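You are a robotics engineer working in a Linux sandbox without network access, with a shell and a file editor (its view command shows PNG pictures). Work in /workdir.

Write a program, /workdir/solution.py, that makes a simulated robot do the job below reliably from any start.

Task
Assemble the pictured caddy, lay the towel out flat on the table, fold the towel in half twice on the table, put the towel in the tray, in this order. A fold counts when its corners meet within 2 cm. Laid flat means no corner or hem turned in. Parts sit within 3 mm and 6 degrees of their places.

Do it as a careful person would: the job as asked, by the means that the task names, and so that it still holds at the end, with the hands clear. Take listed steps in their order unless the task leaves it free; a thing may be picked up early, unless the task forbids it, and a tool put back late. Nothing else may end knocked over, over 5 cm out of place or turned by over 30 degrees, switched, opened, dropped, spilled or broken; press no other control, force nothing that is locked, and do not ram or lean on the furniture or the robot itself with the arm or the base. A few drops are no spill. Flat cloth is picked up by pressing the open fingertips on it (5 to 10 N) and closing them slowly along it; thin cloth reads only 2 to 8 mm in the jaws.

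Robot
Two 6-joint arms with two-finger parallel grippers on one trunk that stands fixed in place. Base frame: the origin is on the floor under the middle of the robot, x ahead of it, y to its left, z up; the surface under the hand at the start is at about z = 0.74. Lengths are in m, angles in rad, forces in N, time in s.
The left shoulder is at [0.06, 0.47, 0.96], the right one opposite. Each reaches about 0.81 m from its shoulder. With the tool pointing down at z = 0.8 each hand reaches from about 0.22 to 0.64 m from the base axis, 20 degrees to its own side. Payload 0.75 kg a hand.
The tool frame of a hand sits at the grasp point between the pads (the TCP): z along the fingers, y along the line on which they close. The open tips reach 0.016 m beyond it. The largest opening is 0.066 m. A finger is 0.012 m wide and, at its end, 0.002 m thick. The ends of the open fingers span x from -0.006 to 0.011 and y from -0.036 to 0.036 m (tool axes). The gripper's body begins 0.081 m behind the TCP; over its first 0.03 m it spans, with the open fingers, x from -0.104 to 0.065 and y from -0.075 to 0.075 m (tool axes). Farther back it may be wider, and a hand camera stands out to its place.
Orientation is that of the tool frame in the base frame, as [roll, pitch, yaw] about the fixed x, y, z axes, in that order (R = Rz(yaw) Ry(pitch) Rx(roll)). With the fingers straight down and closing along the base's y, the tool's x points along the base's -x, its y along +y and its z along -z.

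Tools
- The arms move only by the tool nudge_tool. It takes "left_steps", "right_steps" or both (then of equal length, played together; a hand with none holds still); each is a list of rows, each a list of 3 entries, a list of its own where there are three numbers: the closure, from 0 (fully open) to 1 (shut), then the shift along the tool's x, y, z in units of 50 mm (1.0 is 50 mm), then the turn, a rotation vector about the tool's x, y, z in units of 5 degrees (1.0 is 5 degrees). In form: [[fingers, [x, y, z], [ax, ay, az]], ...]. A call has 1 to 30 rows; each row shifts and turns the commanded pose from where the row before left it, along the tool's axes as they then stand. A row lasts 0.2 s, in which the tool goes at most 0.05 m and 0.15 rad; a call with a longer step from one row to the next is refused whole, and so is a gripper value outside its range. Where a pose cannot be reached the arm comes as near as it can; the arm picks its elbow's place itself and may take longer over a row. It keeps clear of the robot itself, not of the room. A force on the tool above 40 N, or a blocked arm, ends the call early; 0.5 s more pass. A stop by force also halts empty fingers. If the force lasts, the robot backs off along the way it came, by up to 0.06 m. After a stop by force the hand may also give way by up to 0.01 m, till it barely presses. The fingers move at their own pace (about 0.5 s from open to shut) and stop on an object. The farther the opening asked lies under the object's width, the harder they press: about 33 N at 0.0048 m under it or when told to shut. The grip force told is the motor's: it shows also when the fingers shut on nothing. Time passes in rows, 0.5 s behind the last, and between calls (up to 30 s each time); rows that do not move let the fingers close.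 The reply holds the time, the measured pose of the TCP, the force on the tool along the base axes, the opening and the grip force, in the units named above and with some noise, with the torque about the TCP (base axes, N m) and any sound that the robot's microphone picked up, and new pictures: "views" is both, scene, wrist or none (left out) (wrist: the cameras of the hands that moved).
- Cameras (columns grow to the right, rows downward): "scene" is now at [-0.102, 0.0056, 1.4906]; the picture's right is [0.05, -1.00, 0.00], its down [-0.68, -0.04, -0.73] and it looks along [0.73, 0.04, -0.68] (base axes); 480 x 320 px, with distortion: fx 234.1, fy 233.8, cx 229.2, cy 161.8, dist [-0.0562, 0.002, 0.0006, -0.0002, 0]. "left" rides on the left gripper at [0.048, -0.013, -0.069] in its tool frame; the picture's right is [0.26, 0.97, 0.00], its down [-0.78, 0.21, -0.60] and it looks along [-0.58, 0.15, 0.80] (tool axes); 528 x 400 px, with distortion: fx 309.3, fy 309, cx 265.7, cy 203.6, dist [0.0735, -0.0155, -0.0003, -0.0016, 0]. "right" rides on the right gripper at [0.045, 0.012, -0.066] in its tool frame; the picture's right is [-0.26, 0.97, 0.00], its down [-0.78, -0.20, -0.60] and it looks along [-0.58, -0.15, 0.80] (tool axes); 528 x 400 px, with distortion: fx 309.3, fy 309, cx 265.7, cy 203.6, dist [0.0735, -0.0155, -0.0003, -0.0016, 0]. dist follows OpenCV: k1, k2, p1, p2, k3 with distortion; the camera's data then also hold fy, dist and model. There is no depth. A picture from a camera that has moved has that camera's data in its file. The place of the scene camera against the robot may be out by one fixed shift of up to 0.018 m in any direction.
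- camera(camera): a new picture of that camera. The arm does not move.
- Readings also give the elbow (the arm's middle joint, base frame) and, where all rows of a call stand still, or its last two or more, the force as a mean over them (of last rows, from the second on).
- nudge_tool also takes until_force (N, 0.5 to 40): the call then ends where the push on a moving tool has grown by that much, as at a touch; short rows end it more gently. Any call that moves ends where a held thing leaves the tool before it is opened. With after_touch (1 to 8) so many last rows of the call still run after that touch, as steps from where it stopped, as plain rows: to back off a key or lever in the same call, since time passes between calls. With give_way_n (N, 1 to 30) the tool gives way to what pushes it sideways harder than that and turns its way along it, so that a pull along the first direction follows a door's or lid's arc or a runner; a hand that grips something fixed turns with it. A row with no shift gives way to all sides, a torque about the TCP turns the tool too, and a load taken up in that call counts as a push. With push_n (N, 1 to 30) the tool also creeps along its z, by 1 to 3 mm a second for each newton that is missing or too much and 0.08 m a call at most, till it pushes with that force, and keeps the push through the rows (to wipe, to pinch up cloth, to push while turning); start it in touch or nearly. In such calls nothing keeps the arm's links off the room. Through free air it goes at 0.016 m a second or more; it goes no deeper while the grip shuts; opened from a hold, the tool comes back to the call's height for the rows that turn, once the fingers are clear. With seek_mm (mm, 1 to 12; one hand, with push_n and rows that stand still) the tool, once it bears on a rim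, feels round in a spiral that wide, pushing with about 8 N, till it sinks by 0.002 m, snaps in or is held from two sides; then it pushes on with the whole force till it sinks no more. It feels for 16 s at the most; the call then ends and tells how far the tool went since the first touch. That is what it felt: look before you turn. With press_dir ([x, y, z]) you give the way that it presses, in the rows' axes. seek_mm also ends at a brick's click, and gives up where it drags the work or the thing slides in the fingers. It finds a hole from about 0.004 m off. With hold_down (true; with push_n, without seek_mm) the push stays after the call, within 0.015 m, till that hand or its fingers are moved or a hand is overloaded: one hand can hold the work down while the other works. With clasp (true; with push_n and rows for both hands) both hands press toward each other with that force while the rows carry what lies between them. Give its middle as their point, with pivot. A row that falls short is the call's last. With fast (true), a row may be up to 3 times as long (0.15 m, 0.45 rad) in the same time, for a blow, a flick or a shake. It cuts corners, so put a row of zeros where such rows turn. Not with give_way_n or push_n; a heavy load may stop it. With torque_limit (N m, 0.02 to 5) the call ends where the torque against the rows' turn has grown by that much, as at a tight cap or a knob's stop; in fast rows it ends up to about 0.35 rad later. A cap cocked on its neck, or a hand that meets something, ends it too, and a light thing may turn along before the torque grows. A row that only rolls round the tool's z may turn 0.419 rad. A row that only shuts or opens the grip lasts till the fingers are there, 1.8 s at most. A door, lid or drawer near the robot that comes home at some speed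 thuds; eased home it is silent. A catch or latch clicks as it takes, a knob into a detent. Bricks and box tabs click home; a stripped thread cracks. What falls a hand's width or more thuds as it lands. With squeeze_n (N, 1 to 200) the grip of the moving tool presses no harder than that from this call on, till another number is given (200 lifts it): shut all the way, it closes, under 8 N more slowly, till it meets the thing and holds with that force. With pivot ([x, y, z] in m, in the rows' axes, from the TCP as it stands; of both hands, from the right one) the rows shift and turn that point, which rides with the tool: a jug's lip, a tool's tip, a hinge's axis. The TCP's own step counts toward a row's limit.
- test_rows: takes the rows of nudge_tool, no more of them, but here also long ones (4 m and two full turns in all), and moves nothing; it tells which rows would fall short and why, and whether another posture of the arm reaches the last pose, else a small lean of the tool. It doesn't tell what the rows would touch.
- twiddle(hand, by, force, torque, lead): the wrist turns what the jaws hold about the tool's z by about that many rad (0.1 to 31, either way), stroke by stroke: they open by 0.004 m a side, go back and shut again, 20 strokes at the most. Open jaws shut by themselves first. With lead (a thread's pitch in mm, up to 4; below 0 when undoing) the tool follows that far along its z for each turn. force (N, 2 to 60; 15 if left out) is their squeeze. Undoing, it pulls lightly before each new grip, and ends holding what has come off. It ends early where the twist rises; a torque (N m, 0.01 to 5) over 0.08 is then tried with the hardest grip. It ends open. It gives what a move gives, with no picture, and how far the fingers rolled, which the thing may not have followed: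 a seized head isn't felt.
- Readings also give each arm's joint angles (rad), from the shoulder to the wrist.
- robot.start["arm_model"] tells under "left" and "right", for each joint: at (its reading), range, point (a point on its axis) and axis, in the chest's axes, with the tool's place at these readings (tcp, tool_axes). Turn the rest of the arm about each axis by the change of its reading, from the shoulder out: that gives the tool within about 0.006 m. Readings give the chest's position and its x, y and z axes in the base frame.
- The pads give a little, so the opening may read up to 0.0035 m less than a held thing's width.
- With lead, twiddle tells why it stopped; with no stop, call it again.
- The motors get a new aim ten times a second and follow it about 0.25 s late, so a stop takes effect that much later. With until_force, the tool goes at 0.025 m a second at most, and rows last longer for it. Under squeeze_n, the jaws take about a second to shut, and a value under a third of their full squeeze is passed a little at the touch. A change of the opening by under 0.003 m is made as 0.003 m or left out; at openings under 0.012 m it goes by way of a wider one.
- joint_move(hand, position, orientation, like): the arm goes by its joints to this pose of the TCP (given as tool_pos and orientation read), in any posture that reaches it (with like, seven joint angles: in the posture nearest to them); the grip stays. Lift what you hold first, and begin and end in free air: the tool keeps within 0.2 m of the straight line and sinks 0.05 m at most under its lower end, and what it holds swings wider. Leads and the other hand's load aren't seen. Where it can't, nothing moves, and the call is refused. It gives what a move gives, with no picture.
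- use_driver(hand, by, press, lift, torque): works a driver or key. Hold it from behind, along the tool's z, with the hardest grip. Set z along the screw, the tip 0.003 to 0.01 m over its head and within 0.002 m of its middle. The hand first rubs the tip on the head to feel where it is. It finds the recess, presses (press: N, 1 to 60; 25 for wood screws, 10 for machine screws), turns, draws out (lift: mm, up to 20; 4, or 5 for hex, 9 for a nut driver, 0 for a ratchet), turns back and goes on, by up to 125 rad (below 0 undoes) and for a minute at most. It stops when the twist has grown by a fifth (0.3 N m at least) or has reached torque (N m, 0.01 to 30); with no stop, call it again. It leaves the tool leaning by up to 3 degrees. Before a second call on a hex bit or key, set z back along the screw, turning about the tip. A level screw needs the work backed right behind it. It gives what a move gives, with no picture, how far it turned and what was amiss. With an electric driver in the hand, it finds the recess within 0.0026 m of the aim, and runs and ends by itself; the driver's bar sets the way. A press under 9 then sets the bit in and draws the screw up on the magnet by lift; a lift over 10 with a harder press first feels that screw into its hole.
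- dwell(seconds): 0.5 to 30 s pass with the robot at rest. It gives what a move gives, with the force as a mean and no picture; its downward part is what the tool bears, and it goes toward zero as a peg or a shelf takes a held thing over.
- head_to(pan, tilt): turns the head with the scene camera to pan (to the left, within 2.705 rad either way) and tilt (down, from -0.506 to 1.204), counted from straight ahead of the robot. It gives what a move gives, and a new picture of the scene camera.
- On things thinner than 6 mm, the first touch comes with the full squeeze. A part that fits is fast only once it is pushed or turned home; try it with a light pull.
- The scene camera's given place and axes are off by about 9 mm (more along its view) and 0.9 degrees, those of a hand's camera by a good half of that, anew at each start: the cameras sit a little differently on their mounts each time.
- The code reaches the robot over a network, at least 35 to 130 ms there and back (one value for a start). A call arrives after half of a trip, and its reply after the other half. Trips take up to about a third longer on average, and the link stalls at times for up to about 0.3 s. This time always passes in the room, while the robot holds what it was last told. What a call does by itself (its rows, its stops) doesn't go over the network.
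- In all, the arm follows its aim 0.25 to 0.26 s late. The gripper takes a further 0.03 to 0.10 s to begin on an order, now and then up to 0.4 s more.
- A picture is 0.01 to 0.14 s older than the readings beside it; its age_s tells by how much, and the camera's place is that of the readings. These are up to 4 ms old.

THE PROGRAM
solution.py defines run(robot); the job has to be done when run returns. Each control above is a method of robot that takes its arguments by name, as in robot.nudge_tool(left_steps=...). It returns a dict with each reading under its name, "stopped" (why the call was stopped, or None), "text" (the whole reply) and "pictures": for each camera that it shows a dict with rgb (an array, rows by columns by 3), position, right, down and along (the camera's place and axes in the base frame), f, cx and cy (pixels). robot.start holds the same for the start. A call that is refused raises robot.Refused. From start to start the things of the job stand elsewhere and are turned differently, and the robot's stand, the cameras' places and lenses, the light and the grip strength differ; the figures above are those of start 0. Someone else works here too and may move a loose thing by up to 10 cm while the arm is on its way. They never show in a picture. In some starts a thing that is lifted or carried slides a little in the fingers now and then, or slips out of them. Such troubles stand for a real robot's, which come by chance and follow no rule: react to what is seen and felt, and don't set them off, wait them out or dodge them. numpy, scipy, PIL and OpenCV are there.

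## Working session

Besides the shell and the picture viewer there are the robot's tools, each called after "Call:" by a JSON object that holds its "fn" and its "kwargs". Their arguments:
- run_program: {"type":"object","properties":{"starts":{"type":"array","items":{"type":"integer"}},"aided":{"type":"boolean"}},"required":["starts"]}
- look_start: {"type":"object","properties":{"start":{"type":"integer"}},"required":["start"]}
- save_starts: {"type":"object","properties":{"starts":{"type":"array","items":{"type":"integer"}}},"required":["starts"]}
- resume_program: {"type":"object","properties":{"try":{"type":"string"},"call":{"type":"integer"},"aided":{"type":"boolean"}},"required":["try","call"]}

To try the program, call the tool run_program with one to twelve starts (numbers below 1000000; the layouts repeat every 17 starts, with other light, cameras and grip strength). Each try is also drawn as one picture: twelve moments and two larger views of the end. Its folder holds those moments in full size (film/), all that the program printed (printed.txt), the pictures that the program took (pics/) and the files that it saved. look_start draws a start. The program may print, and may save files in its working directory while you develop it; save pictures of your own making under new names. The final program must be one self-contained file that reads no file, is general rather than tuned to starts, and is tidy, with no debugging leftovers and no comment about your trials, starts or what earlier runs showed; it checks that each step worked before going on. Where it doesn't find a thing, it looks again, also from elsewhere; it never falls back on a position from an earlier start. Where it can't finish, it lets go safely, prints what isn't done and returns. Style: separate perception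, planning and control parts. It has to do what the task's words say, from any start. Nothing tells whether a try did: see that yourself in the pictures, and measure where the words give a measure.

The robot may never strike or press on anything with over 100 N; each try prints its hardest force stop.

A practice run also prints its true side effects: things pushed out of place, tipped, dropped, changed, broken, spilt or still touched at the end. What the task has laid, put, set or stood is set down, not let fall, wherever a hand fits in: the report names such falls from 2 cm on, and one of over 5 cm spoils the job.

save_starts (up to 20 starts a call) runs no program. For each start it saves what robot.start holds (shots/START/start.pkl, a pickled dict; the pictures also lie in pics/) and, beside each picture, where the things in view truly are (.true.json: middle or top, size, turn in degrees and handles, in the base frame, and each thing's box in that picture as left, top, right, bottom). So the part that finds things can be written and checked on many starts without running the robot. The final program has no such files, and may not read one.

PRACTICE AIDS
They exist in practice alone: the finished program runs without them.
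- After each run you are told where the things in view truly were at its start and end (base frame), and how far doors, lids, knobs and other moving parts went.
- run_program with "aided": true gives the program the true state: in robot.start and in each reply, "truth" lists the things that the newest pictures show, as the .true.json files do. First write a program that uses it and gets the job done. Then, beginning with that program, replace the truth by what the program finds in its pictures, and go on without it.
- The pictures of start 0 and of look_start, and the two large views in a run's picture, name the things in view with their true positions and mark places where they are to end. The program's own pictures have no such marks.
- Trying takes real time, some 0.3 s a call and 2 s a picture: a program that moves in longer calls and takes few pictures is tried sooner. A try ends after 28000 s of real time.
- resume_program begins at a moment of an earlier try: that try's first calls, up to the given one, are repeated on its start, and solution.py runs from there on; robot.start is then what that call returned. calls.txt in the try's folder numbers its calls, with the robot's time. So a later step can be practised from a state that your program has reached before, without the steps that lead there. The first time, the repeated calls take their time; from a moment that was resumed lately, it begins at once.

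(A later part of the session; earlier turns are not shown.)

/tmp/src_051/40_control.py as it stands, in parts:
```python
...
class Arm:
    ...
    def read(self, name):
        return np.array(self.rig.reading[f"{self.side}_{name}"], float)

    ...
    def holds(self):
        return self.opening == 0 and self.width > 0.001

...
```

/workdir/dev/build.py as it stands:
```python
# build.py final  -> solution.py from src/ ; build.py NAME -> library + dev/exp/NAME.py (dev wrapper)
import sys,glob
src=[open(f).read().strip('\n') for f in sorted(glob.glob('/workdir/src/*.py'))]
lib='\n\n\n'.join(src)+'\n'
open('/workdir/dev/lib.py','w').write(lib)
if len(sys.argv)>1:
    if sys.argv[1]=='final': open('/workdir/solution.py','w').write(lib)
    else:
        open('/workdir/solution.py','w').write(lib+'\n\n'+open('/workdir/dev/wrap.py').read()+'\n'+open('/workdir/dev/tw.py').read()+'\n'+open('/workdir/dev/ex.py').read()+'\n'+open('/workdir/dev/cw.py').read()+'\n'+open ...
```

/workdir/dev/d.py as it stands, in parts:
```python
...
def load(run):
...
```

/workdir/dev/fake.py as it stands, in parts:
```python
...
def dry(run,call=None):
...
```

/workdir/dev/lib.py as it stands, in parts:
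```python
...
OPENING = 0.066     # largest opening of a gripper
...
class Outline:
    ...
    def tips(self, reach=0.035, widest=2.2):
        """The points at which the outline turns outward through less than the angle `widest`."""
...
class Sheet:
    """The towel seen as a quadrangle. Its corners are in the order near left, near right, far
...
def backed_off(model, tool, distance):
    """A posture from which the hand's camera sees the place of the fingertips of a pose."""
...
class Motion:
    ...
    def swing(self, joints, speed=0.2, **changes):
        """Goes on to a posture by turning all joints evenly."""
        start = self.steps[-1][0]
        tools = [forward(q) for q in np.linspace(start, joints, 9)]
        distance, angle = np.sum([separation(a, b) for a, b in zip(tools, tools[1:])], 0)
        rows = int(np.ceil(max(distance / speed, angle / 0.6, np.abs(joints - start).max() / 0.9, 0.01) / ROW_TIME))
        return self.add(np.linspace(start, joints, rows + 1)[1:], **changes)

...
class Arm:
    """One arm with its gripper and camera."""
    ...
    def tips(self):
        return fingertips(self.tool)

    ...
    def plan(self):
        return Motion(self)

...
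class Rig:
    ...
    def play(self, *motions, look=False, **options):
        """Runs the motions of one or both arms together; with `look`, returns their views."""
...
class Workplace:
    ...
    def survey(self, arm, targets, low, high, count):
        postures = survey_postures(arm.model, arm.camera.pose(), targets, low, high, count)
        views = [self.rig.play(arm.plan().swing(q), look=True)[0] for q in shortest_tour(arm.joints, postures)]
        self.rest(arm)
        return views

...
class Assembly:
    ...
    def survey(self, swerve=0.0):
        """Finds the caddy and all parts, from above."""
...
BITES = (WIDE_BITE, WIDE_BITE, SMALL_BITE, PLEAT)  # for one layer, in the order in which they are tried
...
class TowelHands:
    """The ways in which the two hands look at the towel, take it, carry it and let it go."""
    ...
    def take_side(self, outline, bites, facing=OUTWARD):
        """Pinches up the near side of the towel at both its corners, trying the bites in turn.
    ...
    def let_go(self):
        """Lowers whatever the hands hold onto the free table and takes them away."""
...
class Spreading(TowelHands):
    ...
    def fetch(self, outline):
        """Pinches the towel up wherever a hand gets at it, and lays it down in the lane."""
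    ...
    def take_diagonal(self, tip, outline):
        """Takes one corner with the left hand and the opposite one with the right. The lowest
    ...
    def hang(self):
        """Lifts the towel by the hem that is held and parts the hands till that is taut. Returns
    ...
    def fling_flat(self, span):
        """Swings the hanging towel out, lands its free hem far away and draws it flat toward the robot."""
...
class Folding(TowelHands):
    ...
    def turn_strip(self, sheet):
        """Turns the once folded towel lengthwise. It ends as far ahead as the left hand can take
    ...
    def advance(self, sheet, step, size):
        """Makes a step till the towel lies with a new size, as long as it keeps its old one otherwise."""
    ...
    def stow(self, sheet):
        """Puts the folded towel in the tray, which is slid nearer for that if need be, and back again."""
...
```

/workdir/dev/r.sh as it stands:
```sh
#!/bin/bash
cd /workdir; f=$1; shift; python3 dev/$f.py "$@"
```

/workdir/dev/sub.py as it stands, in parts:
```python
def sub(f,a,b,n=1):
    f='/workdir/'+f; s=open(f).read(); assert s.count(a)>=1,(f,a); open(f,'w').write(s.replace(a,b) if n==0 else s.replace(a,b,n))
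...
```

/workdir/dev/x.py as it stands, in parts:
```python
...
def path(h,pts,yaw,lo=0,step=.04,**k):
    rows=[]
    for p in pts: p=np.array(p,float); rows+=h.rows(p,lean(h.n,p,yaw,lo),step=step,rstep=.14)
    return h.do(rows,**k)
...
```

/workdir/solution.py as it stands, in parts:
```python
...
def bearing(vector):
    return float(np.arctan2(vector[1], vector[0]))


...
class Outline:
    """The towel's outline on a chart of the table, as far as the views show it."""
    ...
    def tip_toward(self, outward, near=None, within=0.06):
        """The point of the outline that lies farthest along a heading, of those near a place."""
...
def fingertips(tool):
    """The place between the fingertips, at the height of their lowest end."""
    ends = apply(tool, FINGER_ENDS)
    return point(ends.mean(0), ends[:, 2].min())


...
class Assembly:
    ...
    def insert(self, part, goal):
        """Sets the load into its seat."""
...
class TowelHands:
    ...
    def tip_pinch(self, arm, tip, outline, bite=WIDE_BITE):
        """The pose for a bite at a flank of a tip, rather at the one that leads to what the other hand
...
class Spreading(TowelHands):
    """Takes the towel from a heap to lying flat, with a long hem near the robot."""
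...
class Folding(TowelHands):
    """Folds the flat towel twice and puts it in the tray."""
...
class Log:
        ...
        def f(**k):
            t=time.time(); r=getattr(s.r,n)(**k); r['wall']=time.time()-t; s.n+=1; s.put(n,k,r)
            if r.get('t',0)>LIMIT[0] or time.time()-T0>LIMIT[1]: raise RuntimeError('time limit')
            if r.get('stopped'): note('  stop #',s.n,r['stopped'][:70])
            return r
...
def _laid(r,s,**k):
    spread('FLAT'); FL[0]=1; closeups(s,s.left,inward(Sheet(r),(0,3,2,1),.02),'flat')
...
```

Call:
{"fn": "run_program", "kwargs": {"starts": [0,1,2,3,4,6,8,10,15,16,22,26], "aided": true}}

```text
start 0: the program ran to its end; ended at 28 s after 10 calls; force stops 0; side effects: none; picture: runs/053_start0/film.png
truly, at the start (base frame, m): sink caddy middle [0.32, -0.445, 0.751], turned -92.0 degrees; soap grid middle [0.445, -0.431, 0.758], turned -84.0 degrees; brush cup middle [0.457, -0.567, 0.773], turned 96.0 degrees; olive soap middle [0.575, -0.41, 0.76], turned -93.0 degrees; pot brush middle [0.642, -0.639, 0.756], turned 52.0 degrees; towel middle [0.507, 0.237, 0.761], its own corners [[0.552, 0.225, 0.741], [0.433, 0.115, 0.752], [0.53, 0.194, 0.797], [0.53, 0.418, 0.741]], 25% lying open; table top [0.645, -0.41, 0.74], turned 90.0 degrees; towel tray top [0.474, -0.194, 0.744], turned -96.0 degrees; tray middle [0.474, -0.194, 0.754], turned -96.0 degrees; yellow soap board middle [0.496, -0.469, 0.744], turned -84.0 degrees
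truly, at the end (base frame, m): sink caddy middle [0.32, -0.445, 0.751], turned -92.0 degrees; soap grid middle [0.445, -0.431, 0.758], turned -84.0 degrees; brush cup middle [0.457, -0.567, 0.773], turned 96.0 degrees; olive soap middle [0.575, -0.41, 0.76], turned -93.0 degrees; pot brush middle [0.642, -0.639, 0.756], turned 52.0 degrees; towel middle [0.507, 0.237, 0.761], its own corners [[0.552, 0.225, 0.741], [0.433, 0.115, 0.752], [0.53, 0.194, 0.797], [0.53, 0.418, 0.741]], 25% lying open; table top [0.645, -0.41, 0.74], turned 90.0 degrees; towel tray top [0.474, -0.194, 0.744], turned -96.0 degrees
EXC TypeError('The numpy boolean negative, the `-` operator, is not supported, use the `~` operator or t

start 1: the program ran to its end; ended at 25 s after 11 calls; force stops 0; side effects: none; picture: runs/053_start1/film.png
truly, at the start (base frame, m): sink caddy middle [0.382, -0.482, 0.751], turned 73.0 degrees; soap grid middle [0.548, -0.432, 0.758], turned -6.0 degrees; brush cup middle [0.506, -0.5, 0.773], turned -93.0 degrees; olive soap middle [0.642, -0.377, 0.76], turned 99.0 degrees; pot brush middle [0.578, -0.516, 0.79], turned 177.0 degrees; towel middle [0.515, 0.301, 0.762], its own corners [[0.542, 0.238, 0.745], [0.424, 0.237, 0.741], [0.56, 0.283, 0.781], [0.676, 0.394, 0.741]], 25% lying open; table top [0.695, -0.36, 0.74], turned 90.0 degrees; towel tray top [0.542, -0.145, 0.744], turned -77.0 degrees; tray middle [0.542, -0.145, 0.754], turned -77.0 degrees; yellow soap board middle [0.556, -0.445, 0.744], turned -93.0 degrees
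truly, at the end (base frame, m): sink caddy middle [0.382, -0.482, 0.751], turned 73.0 degrees; soap grid middle [0.548, -0.432, 0.758], turned -6.0 degrees; brush cup middle [0.506, -0.5, 0.773], turned -93.0 degrees; olive soap middle [0.642, -0.377, 0.76], turned 99.0 degrees; pot brush middle [0.578, -0.516, 0.79], turned 177.0 degrees; towel middle [0.515, 0.301, 0.762], its own corners [[0.542, 0.238, 0.745], [0.424, 0.237, 0.741], [0.56, 0.283, 0.781], [0.676, 0.394, 0.741]], 25% lying open; table top [0.695, -0.36, 0.74], turned 90.0 degrees; towel tray top [0.542, -0.145, 0.744], turned -77.0 degrees
EXC TypeError('The numpy boolean negative, the `-` operator, is not supported, use the `~` operator or t

start 2: the program ran to its end; ended at 28 s after 10 calls; force stops 0; side effects: none; picture: runs/053_start2/film.png
truly, at the start (base frame, m): sink caddy middle [0.326, -0.555, 0.751], turned 109.0 degrees; soap grid middle [0.405, -0.396, 0.754], turned 16.0 degrees; brush cup middle [0.578, -0.541, 0.773], turned -121.0 degrees; olive soap middle [0.581, -0.392, 0.76], turned -74.0 degrees; pot brush middle [0.642, -0.472, 0.776], turned -90.0 degrees; towel middle [0.513, 0.254, 0.763], its own corners [[0.561, 0.186, 0.749], [0.472, 0.136, 0.742], [0.566, 0.244, 0.769], [0.57, 0.442, 0.741]], 24% lying open; table top [0.645, -0.41, 0.74], turned 90.0 degrees; towel tray top [0.425, -0.187, 0.744], turned -89.0 degrees; tray middle [0.425, -0.187, 0.754], turned -89.0 degrees; yellow soap board middle [0.505, -0.465, 0.744], turned -90.0 degrees
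truly, at the end (base frame, m): sink caddy middle [0.326, -0.555, 0.751], turned 109.0 degrees; soap grid middle [0.405, -0.396, 0.754], turned 16.0 degrees; brush cup middle [0.578, -0.541, 0.773], turned -121.0 degrees; olive soap middle [0.581, -0.392, 0.76], turned -74.0 degrees; pot brush middle [0.642, -0.472, 0.776], turned -90.0 degrees; towel middle [0.513, 0.254, 0.763], its own corners [[0.561, 0.186, 0.749], [0.472, 0.136, 0.742], [0.566, 0.244, 0.769], [0.57, 0.442, 0.741]], 24% lying open; table top [0.645, -0.41, 0.74], turned 90.0 degrees; towel tray top [0.425, -0.187, 0.744], turned -89.0 degrees
EXC TypeError('The numpy boolean negative, the `-` operator, is not supported, use the `~` operator or t

start 3: the program ran to its end; ended at 24 s after 10 calls; force stops 0; side effects: none; picture: runs/053_start3/film.png
truly, at the start (base frame, m): sink caddy middle [0.319, -0.424, 0.751], turned -62.0 degrees; soap grid middle [0.44, -0.306, 0.758], turned 89.0 degrees; brush cup middle [0.454, -0.474, 0.77], turned -71.0 degrees; olive soap middle [0.566, -0.333, 0.76], turned -179.0 degrees; pot brush middle [0.552, -0.405, 0.79], turned 113.0 degrees; towel middle [0.513, 0.357, 0.765], its own corners [[0.578, 0.318, 0.742], [0.455, 0.25, 0.769], [0.497, 0.309, 0.809], [0.583, 0.545, 0.741]], 24% lying open; table top [0.645, -0.31, 0.74], turned 90.0 degrees; towel tray top [0.469, -0.088, 0.744], turned -106.0 degrees; tray middle [0.469, -0.088, 0.754], turned -106.0 degrees; yellow soap board middle [0.505, -0.365, 0.744], turned -90.0 degrees
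truly, at the end (base frame, m): sink caddy middle [0.319, -0.424, 0.751], turned -62.0 degrees; soap grid middle [0.44, -0.306, 0.758], turned 89.0 degrees; brush cup middle [0.454, -0.474, 0.77], turned -71.0 degrees; olive soap middle [0.566, -0.333, 0.76], turned -179.0 degrees; pot brush middle [0.552, -0.405, 0.79], turned 113.0 degrees; towel middle [0.513, 0.357, 0.765], its own corners [[0.578, 0.318, 0.742], [0.455, 0.25, 0.769], [0.497, 0.309, 0.809], [0.583, 0.545, 0.741]], 24% lying open; table top [0.645, -0.31, 0.74], turned 90.0 degrees; towel tray top [0.469, -0.088, 0.744], turned -106.0 degrees
EXC TypeError('The numpy boolean negative, the `-` operator, is not supported, use the `~` operator or t

start 4: the program ran to its end; ended at 25 s after 10 calls; force stops 0; side effects: none; picture: runs/053_start4/film.png
truly, at the start (base frame, m): sink caddy middle [0.333, -0.363, 0.751], turned 102.0 degrees; soap grid middle [0.458, -0.322, 0.758], turned -90.0 degrees; brush cup middle [0.45, -0.456, 0.773], turned -23.0 degrees; olive soap middle [0.586, -0.308, 0.76], turned -123.0 degrees; pot brush middle [0.528, -0.546, 0.756], turned -11.0 degrees; towel middle [0.501, 0.383, 0.759], its own corners [[0.552, 0.311, 0.741], [0.409, 0.309, 0.741], [0.432, 0.451, 0.741], [0.635, 0.516, 0.741]], 30% lying open; table top [0.645, -0.31, 0.74], turned 90.0 degrees; towel tray top [0.431, -0.082, 0.744], turned -83.0 degrees; tray middle [0.431, -0.082, 0.754], turned -83.0 degrees
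truly, at the end (base frame, m): sink caddy middle [0.333, -0.363, 0.751], turned 102.0 degrees; soap grid middle [0.458, -0.322, 0.758], turned -90.0 degrees; brush cup middle [0.45, -0.456, 0.773], turned -23.0 degrees; olive soap middle [0.586, -0.308, 0.76], turned -123.0 degrees; pot brush middle [0.528, -0.546, 0.756], turned -11.0 degrees; towel middle [0.501, 0.383, 0.759], its own corners [[0.552, 0.311, 0.741], [0.409, 0.309, 0.741], [0.432, 0.451, 0.741], [0.635, 0.516, 0.741]], 30% lying open; table top [0.645, -0.31, 0.74], turned 90.0 degrees; towel tray top [0.431, -0.082, 0.744], turned -83.0 degrees
EXC TypeError('The numpy boolean negative, the `-` operator, is not supported, use the `~` operator or t

start 6: the program ran to its end; ended at 27 s after 10 calls; force stops 0; side effects: none; picture: runs/053_start6/film.png
truly, at the start (base frame, m): sink caddy middle [0.317, -0.466, 0.751], turned -81.0 degrees; soap grid middle [0.451, -0.403, 0.758], turned 10.0 degrees; brush cup middle [0.429, -0.564, 0.773], turned -163.0 degrees; olive soap middle [0.596, -0.431, 0.76], turned -149.0 degrees; pot brush middle [0.595, -0.518, 0.79], turned -54.0 degrees; towel middle [0.482, 0.268, 0.76], its own corners [[0.519, 0.209, 0.76], [0.406, 0.174, 0.741], [0.479, 0.34, 0.772], [0.621, 0.394, 0.741]], 26% lying open; table top [0.645, -0.41, 0.74], turned 90.0 degrees; towel tray top [0.472, -0.21, 0.744], turned -91.0 degrees; tray middle [0.472, -0.21, 0.754], turned -91.0 degrees; yellow soap board middle [0.513, -0.478, 0.744], turned -92.0 degrees
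truly, at the end (base frame, m): sink caddy middle [0.317, -0.466, 0.751], turned -81.0 degrees; soap grid middle [0.451, -0.403, 0.758], turned 10.0 degrees; brush cup middle [0.429, -0.564, 0.773], turned -163.0 degrees; olive soap middle [0.596, -0.431, 0.76], turned -149.0 degrees; pot brush middle [0.595, -0.518, 0.79], turned -54.0 degrees; towel middle [0.482, 0.268, 0.76], its own corners [[0.519, 0.209, 0.76], [0.406, 0.174, 0.741], [0.479, 0.34, 0.772], [0.621, 0.394, 0.741]], 26% lying open; table top [0.645, -0.41, 0.74], turned 90.0 degrees; towel tray top [0.472, -0.21, 0.744], turned -91.0 degrees
EXC TypeError('The numpy boolean negative, the `-` operator, is not supported, use the `~` operator or t

start 8: the program ran to its end; ended at 26 s after 11 calls; force stops 0; side effects: none; picture: runs/053_start8/film.png
truly, at the start (base frame, m): sink caddy middle [0.325, -0.493, 0.751], turned -61.0 degrees; soap grid middle [0.505, -0.4, 0.758], turned -91.0 degrees; brush cup middle [0.461, -0.481, 0.773], turned -91.0 degrees; olive soap middle [0.598, -0.413, 0.76], turned -176.0 degrees; pot brush middle [0.555, -0.483, 0.79], turned -91.0 degrees; towel middle [0.501, 0.326, 0.759], its own corners [[0.527, 0.235, 0.741], [0.399, 0.288, 0.774], [0.463, 0.361, 0.747], [0.683, 0.432, 0.741]], 28% lying open; table top [0.645, -0.36, 0.74], turned 90.0 degrees; towel tray top [0.476, -0.14, 0.744], turned -80.0 degrees; tray middle [0.476, -0.14, 0.754], turned -80.0 degrees; yellow soap board middle [0.509, -0.424, 0.744], turned -91.0 degrees
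truly, at the end (base frame, m): sink caddy middle [0.325, -0.493, 0.751], turned -61.0 degrees; soap grid middle [0.505, -0.4, 0.758], turned -91.0 degrees; brush cup middle [0.461, -0.481, 0.773], turned -91.0 degrees; olive soap middle [0.598, -0.413, 0.76], turned -176.0 degrees; pot brush middle [0.555, -0.483, 0.79], turned -91.0 degrees; towel middle [0.501, 0.326, 0.759], its own corners [[0.527, 0.235, 0.741], [0.399, 0.288, 0.774], [0.463, 0.361, 0.747], [0.683, 0.432, 0.741]], 28% lying open; table top [0.645, -0.36, 0.74], turned 90.0 degrees; towel tray top [0.476, -0.14, 0.744], turned -80.0 degrees
EXC TypeError('The numpy boolean negative, the `-` operator, is not supported, use the `~` operator or t

start 10: the program ran to its end; ended at 25 s after 10 calls; force stops 0; side effects: none; picture: runs/053_start10/film.png
truly, at the start (base frame, m): sink caddy middle [0.361, -0.5, 0.751], turned -94.0 degrees; soap grid middle [0.534, -0.374, 0.758], turned -95.0 degrees; brush cup middle [0.526, -0.475, 0.773], turned -95.0 degrees; olive soap middle [0.652, -0.403, 0.76], turned -71.0 degrees; pot brush middle [0.596, -0.495, 0.79], turned 159.0 degrees; towel middle [0.462, 0.334, 0.762], its own corners [[0.503, 0.273, 0.765], [0.393, 0.239, 0.741], [0.53, 0.329, 0.795], [0.546, 0.431, 0.744]], 23% lying open; table top [0.695, -0.36, 0.74], turned 90.0 degrees; towel tray top [0.532, -0.178, 0.744], turned -91.0 degrees; tray middle [0.532, -0.178, 0.754], turned -91.0 degrees; yellow soap board middle [0.577, -0.421, 0.744], turned -95.0 degrees
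truly, at the end (base frame, m): sink caddy middle [0.361, -0.5, 0.751], turned -94.0 degrees; soap grid middle [0.534, -0.374, 0.758], turned -95.0 degrees; brush cup middle [0.526, -0.475, 0.773], turned -95.0 degrees; olive soap middle [0.652, -0.403, 0.76], turned -71.0 degrees; pot brush middle [0.596, -0.495, 0.79], turned 159.0 degrees; towel middle [0.462, 0.334, 0.762], its own corners [[0.503, 0.273, 0.765], [0.393, 0.239, 0.741], [0.53, 0.329, 0.795], [0.546, 0.431, 0.744]], 23% lying open; table top [0.695, -0.36, 0.74], turned 90.0 degrees; towel tray top [0.532, -0.178, 0.744], turned -91.0 degrees
EXC TypeError('The numpy boolean negative, the `-` operator, is not supported, use the `~` operator or t

start 15: the program ran to its end; ended at 27 s after 10 calls; force stops 0; side effects: none; picture: runs/053_start15/film.png
truly, at the start (base frame, m): sink caddy middle [0.328, -0.628, 0.751], turned -84.0 degrees; soap grid middle [0.471, -0.533, 0.758], turned -93.0 degrees; brush cup middle [0.521, -0.626, 0.773], turned 86.0 degrees; olive soap middle [0.569, -0.514, 0.76], turned 24.0 degrees; pot brush middle [0.597, -0.631, 0.79], turned 121.0 degrees; towel middle [0.404, 0.172, 0.762], its own corners [[0.449, 0.093, 0.744], [0.325, 0.09, 0.741], [0.436, 0.14, 0.768], [0.531, 0.296, 0.741]], 24% lying open; table top [0.645, -0.51, 0.74], turned 90.0 degrees; towel tray top [0.503, -0.298, 0.744], turned -98.0 degrees; tray middle [0.503, -0.298, 0.754], turned -98.0 degrees; yellow soap board middle [0.516, -0.579, 0.744], turned -93.0 degrees
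truly, at the end (base frame, m): sink caddy middle [0.328, -0.628, 0.751], turned -84.0 degrees; soap grid middle [0.471, -0.533, 0.758], turned -93.0 degrees; brush cup middle [0.521, -0.626, 0.773], turned 86.0 degrees; olive soap middle [0.569, -0.514, 0.76], turned 24.0 degrees; pot brush middle [0.597, -0.631, 0.79], turned 121.0 degrees; towel middle [0.404, 0.172, 0.762], its own corners [[0.449, 0.093, 0.744], [0.325, 0.09, 0.741], [0.436, 0.14, 0.768], [0.531, 0.296, 0.741]], 24% lying open; table top [0.645, -0.51, 0.74], turned 90.0 degrees; towel tray top [0.503, -0.298, 0.744], turned -98.0 degrees
EXC TypeError('The numpy boolean negative, the `-` operator, is not supported, use the `~` operator or t

start 16: the program ran to its end; ended at 27 s after 10 calls; force stops 0; side effects: none; picture: runs/053_start16/film.png
truly, at the start (base frame, m): sink caddy middle [0.383, -0.537, 0.751], turned -97.0 degrees; soap grid middle [0.535, -0.481, 0.758], turned 36.0 degrees; brush cup middle [0.552, -0.614, 0.773], turned 35.0 degrees; olive soap middle [0.654, -0.515, 0.759], turned -35.0 degrees; pot brush middle [0.64, -0.608, 0.79], turned -25.0 degrees; towel middle [0.478, 0.214, 0.762], its own corners [[0.519, 0.147, 0.741], [0.429, 0.088, 0.747], [0.497, 0.245, 0.784], [0.517, 0.39, 0.741]], 24% lying open; table top [0.695, -0.46, 0.74], turned 90.0 degrees; towel tray top [0.498, -0.268, 0.744], turned -97.0 degrees; tray middle [0.498, -0.268, 0.754], turned -97.0 degrees; yellow soap board middle [0.56, -0.532, 0.744], turned -84.0 degrees
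truly, at the end (base frame, m): sink caddy middle [0.383, -0.537, 0.751], turned -97.0 degrees; soap grid middle [0.535, -0.481, 0.758], turned 36.0 degrees; brush cup middle [0.552, -0.614, 0.773], turned 35.0 degrees; olive soap middle [0.654, -0.515, 0.759], turned -35.0 degrees; pot brush middle [0.64, -0.608, 0.79], turned -25.0 degrees; towel middle [0.478, 0.214, 0.762], its own corners [[0.519, 0.147, 0.741], [0.429, 0.088, 0.747], [0.497, 0.245, 0.784], [0.517, 0.39, 0.741]], 24% lying open; table top [0.695, -0.46, 0.74], turned 90.0 degrees; towel tray top [0.498, -0.268, 0.744], turned -97.0 degrees
EXC TypeError('The numpy boolean negative, the `-` operator, is not supported, use the `~` operator or t

start 22: the program ran to its end; ended at 26 s after 10 calls; force stops 0; side effects: none; picture: runs/053_start22/film.png
truly, at the start (base frame, m): sink caddy middle [0.362, -0.569, 0.751], turned -94.0 degrees; soap grid middle [0.485, -0.484, 0.758], turned 105.0 degrees; brush cup middle [0.55, -0.6, 0.773], turned 82.0 degrees; olive soap middle [0.629, -0.461, 0.76], turned -120.0 degrees; pot brush middle [0.632, -0.548, 0.79], turned 50.0 degrees; towel middle [0.499, 0.232, 0.764], its own corners [[0.541, 0.146, 0.744], [0.433, 0.125, 0.773], [0.521, 0.174, 0.797], [0.569, 0.411, 0.741]], 23% lying open; table top [0.695, -0.46, 0.74], turned 90.0 degrees; towel tray top [0.54, -0.256, 0.744], turned -100.0 degrees; tray middle [0.54, -0.256, 0.754], turned -100.0 degrees
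truly, at the end (base frame, m): sink caddy middle [0.362, -0.569, 0.751], turned -94.0 degrees; soap grid middle [0.485, -0.484, 0.758], turned 105.0 degrees; brush cup middle [0.55, -0.6, 0.773], turned 82.0 degrees; olive soap middle [0.629, -0.461, 0.76], turned -120.0 degrees; pot brush middle [0.632, -0.548, 0.79], turned 50.0 degrees; towel middle [0.499, 0.232, 0.764], its own corners [[0.541, 0.146, 0.744], [0.433, 0.125, 0.773], [0.521, 0.174, 0.797], [0.569, 0.411, 0.741]], 23% lying open; table top [0.695, -0.46, 0.74], turned 90.0 degrees; towel tray top [0.54, -0.256, 0.744], turned -100.0 degrees
EXC TypeError('The numpy boolean negative, the `-` operator, is not supported, use the `~` operator or t

start 26: the program ran to its end; ended at 27 s after 10 calls; force stops 0; side effects: none; picture: runs/053_start26/film.png
truly, at the start (base frame, m): sink caddy middle [0.329, -0.448, 0.751], turned -96.0 degrees; soap grid middle [0.435, -0.399, 0.758], turned -9.0 degrees; brush cup middle [0.477, -0.5, 0.773], turned -177.0 degrees; olive soap middle [0.592, -0.353, 0.76], turned 151.0 degrees; pot brush middle [0.684, -0.427, 0.756], turned 66.0 degrees; towel middle [0.465, 0.296, 0.76], its own corners [[0.483, 0.225, 0.741], [0.348, 0.272, 0.744], [0.39, 0.323, 0.762], [0.62, 0.427, 0.741]], 27% lying open; table top [0.645, -0.36, 0.74], turned 90.0 degrees; towel tray top [0.454, -0.139, 0.744], turned -78.0 degrees; tray middle [0.454, -0.139, 0.754], turned -78.0 degrees
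truly, at the end (base frame, m): sink caddy middle [0.329, -0.448, 0.751], turned -96.0 degrees; soap grid middle [0.435, -0.399, 0.758], turned -9.0 degrees; brush cup middle [0.477, -0.5, 0.773], turned -177.0 degrees; olive soap middle [0.592, -0.353, 0.76], turned 151.0 degrees; pot brush middle [0.684, -0.427, 0.756], turned 66.0 degrees; towel middle [0.465, 0.296, 0.76], its own corners [[0.483, 0.225, 0.741], [0.348, 0.272, 0.744], [0.39, 0.323, 0.762], [0.62, 0.427, 0.741]], 27% lying open; table top [0.645, -0.36, 0.74], turned 90.0 degrees; towel tray top [0.454, -0.139, 0.744], turned -78.0 degrees
EXC TypeError('The numpy boolean negative, the `-` operator, is not supported, use the `~` operator or t
```

```bash
cd /workdir; python3 - <<'E'
import sys; sys.path.insert(0,'dev')
from sub import sub,cut
sub('src/40_control.py','return self.opening == 0 and self.width > 0.001','return bool(self.opening == 0 and self.width > 0.001)')
E
python3 dev/build.py w10; cat > dev/t99.py <<'E'
# run solution.py against a robot that is kinematic but shows recorded pictures, to catch crashes in the hooks
from d import *
import traceback
rig,V,T=load('051_start26'); w=rig.w; S=Spreading(w); F=Folding(w)
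import re
txt=open('/workdir/runs/051_start26/notes.txt').read()
for m in list(re.finditer(r'trail # (\d+)',txt))[:2]:
    n=int(m[1]); v=[v for v in V['scene'] if v.call<=n][-1]; o=Outline([v],S.lane.chart,w); tip=o.tip_toward(np.pi+.25)
    for op in (0,.066):
        S.left.opening=op; T_=S.tip_pinch(S.right,tip,o); print(tip.place,fingertips(T_),S.left.holds,np.degrees(bearing(T_[:3,1])))
E
dev/r.sh t99; tail -12 runs/053_start0/notes.txt | cut -c1-200
```

```text
[0.307 0.128] [0.345 0.145 0.741] True 131.53347657743365
[0.307 0.128] [0.345 0.145 0.741] False 131.53347657743365
  File "solution.py", line 2517, in free_corner
    if feasible(self.tip_pinch, self.left, tip, outline):
       ~~~~~~~~^^^^^^^^^^^^^^^^^^^^^^^^^^^^^^^^^^^^^^^^^
  File "solution.py", line 1188, in feasible
    return plan(*arguments) is not None
           ~~~~^^^^^^^^^^^^
  File "solution.py", line 2361, in tip_pinch
    cost = -other.holds * flank @ unit(other.tips[:2] - tip.place)
           ^^^^^^^^^^^^
TypeError: The numpy boolean negative, the `-` operator, is not supported, use the `~` operator or the logical_not function instead.

wall 46 cpu 1
```

```bash
cd /workdir; cp solution.py dev/lib.py; mkdir -p /tmp/dry; cat > dev/t100.py <<'E'
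# with lib.py = a dev build: run the stages on recorded pictures, with the hooks
from fake import *
import os,re; os.chdir('/tmp/dry'); open('notes.txt','w')
rig0,V,T=load('051_start26'); sc=lambda n:[v for v in V['scene'] if v.call<=n][-1]; hv=lambda s,n:[v for v in V[s] if v.call<=n][-1]
rig,w=dry('051_start26'); lib.W=w; rig.robot.truth=T; rig.robot.n=0; Arm.width=property(lambda s:max(.0045,s.opening))
cur=[121,0]; rig.look=lambda:sc(cur[0]); Arm.look=lambda s:hv(s.side,166); play=rig.play
def play2(*ms,look=False,**o):
    play(*ms,look=look,**o); return [hv(m.arm.side,cur[1]) for m in ms]
rig.play=play2
S=Spreading(w); F=Folding(w); L,R=F.arms
def closely(s,poses): rig.play(*[a.plan().swing(backed_off(a.model,T,.12),.25,opening=OPENING) for a,T in poses.items()]); return [O[0]]*len(poses)
TowelHands.look_closely=closely; O=[F.survey()]; cur[1]=135
def attempt(f):
    try: return f()
    except Failure as e: print('F',e); F.let_go()
o=attempt(S.lay_flat if 0 else S.survey); print(Sheet(o).flat); lib._laid(o,S)
attempt(lambda:(S.take_side(o,BITES),S.fling_flat(S.hang())))
sh=Sheet(o); cur[0]=150; sh=attempt(lambda:F.advance(sh,F.fold_sheet,(.468,.165))); cur[0]=158
sh=attempt(lambda:F.turn_strip(sh)); O[0]=sh.outline; cur[:]=180,173
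sh=attempt(lambda:F.advance(sh,F.fold_strip,(.165,.234))); cur[0]=198
sh=attempt(lambda:F.advance(sh,F.turn_packet,(.234,.165))); O[0]=sh.outline; cur[0]=240
attempt(lambda:F.stow(sh))
cur[0]=8; O[0]=o=S.survey(); attempt(lambda:S.take_diagonal(o.tips()[0],o)); attempt(S.take_long_hem); attempt(lambda:S.fetch(o))
E
dev/r.sh t100 2>&1 | tail -20; cut -c1-110 /tmp/dry/notes.txt | grep -v -E "pinch|survey|before|tips" | head -60; python3 dev/build.py w10
```

```text
True
   jump left 0.62 5 10 [ 0.05  0.07  1.37 -0.03  1.7   1.62] [ 0.04  0.49  0.75 -0.03  1.75  1.6 ] [0.44  0.489 1.08 ]
   jump left 0.31 0 4 [-0.16  0.2   2.56  0.55  0.39  0.89] [-0.11  0.06  2.59  0.28  0.46  1.2 ] [0.305 0.478 0.755]
   jump left 0.31 10 13 [-0.86  0.37  2.38  1.1   0.42 -0.37] [-0.91  0.39  2.41  1.36  0.47 -0.68] [0.326 0.282 0.744]
   jump left 0.53 0 12 [-0.91  0.34  2.41  1.28  0.48 -0.58] [-0.81  0.28  2.36  0.85  0.44 -0.05] [0.33  0.282 0.758]
F the towel's tail did not come within reach
   jump right 0.34 1 17 [-0.28 -0.79  1.9  -0.07  1.76  0.19] [ 0.07 -0.8   1.93 -0.14  1.77  0.4 ] [ 0.204 -0.528  1.139]
  sheet [468, 329, 481, 328] yaw -1 flaw 7 blunt [5, 4, 5, 6] ang [86, 108, 96, 94] area 1.02
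  strict True
FLAT # 0 t 521 {'10': [47, 48], '20': [55, 55], '21': [14, 16]} 0.29
  sheet [468, 329, 481, 328] yaw -1 flaw 7 blunt [5, 4, 5, 6] ang [86, 108, 96, 94] area 1.02
  closeup # 0 flat
  closeup # 0 flat
  closeup # 0 flat
  closeup # 0 flat
  hem 466 wav 8 [87, 108] True area 1.02
  hang [432, 438] [0.0, 0.0, 20.0]
MOVE fling 432
  sheet [468, 329, 481, 328] yaw -1 flaw 7 blunt [5, 4, 5, 6] ang [86, 108, 96, 94] area 1.02
  hem 466 wav 8 [87, 108] True area 1.02
  far # 0 [[449, 509], [466, 40]] guess [[445, 508], [446, 40]] true [[520, -4], [552, -38], [548, -51], [385,
  sheet [484, 163, 473, 167] yaw 4 flaw 6 blunt [5, 4, 6, 4] ang [91, 93, 90, 93] area 0.51
DONE fold_sheet # 0 t 521 {'10': [47, 48], '20': [55, 55], '21': [14, 16]} 0.29
  closeup # 0 fold_sheet
  closeup # 0 fold_sheet
MOVE drag -102
  sheet [168, 476, 165, 478] yaw 10 flaw 5 blunt [4, 5, 5, 7] ang [90, 92, 97, 87] area 0.52
MOVE drag -11
  sheet [168, 476, 165, 478] yaw 10 flaw 5 blunt [4, 5, 5, 7] ang [90, 92, 97, 87] area 0.52
MOVE drag -11
  sheet [168, 476, 165, 478] yaw 10 flaw 5 blunt [4, 5, 5, 7] ang [90, 92, 97, 87] area 0.52
DONE turn_strip # 0 t 521 {'10': [47, 48], '20': [55, 55], '21': [14, 16]} 0.29
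  strip [[30, 178], [60, 12], [529, 90], [502, 253]]
  left_out # 0 False
  left_out # 0 False
  far # 0 [[542, 231], [525, 63]] guess [[514, 222], [515, 54]] true [[520, -4], [552, -38], [548, -51], [385,
  sheet [173, 244, 167, 236] yaw 5 flaw 8 blunt [5, 4, 6, 5] ang [88, 90, 104, 89] area 0.26
DONE fold_strip # 0 t 521 {'10': [47, 48], '20': [55, 55], '21': [14, 16]} 0.29
  closeup # 0 fold_strip
  closeup # 0 fold_strip
MOVE drag -99
  sheet [245, 166, 235, 170] yaw 0 flaw 7 blunt [3, 7, 5, 7] ang [94, 96, 92, 79] area 0.26
DONE turn_packet # 0 t 521 {'10': [47, 48], '20': [55, 55], '21': [14, 16]} 0.29
  tray at [455, -137, 740] 0.22 goal [455, -137, 740]
  left_out # 0 False
  left_out # 0 False
tray # 0 t 521 [[520, -4, 15], [552, -38, 5], [548, -51, 13], [385, -173, 5]] open 0.29 top 0.781
TRAY # 0 t 521 {'10': [47, 48], '20': [55, 55], '21': [14, 16]} 0.29
  local [[92, 116, 15], [116, 76, 5], [109, 64, 13], [-76, -19, 5]]
  closeup # 0 tray
  closeup # 0 tray
  tray at [455, -137, 740] 0.22 goal [455, -137, 740]
trail # 0 t 521 [[520, -4, 15], [552, -38, 5], [548, -51, 13], [385, -173, 5]] open 0.29 top 0.781
  tail [107, 229] dist 252 angle 82
trail # 0 t 521 [[520, -4, 15], [552, -38, 5], [548, -51, 13], [385, -173, 5]] open 0.29 top 0.781
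  tail [107, 229] dist 245 angle 82
trail # 0 t 521 [[520, -4, 15], [552, -38, 5], [548, -51, 13], [385, -173, 5]] open 0.29 top 0.781
  tail [107, 229] dist 253 angle 82
trail # 0 t 521 [[520, -4, 15], [552, -38, 5], [548, -51, 13], [385, -173, 5]] open 0.29 top 0.781
  tail [107, 229] dist 274 angle 82
diagonal # 0 t 521 [[520, -4, 15], [552, -38, 5], [548, -51, 13], [385, -173, 5]] open 0.29 top 0.781
  peak [352, 276] 72
MOVE fetch
```

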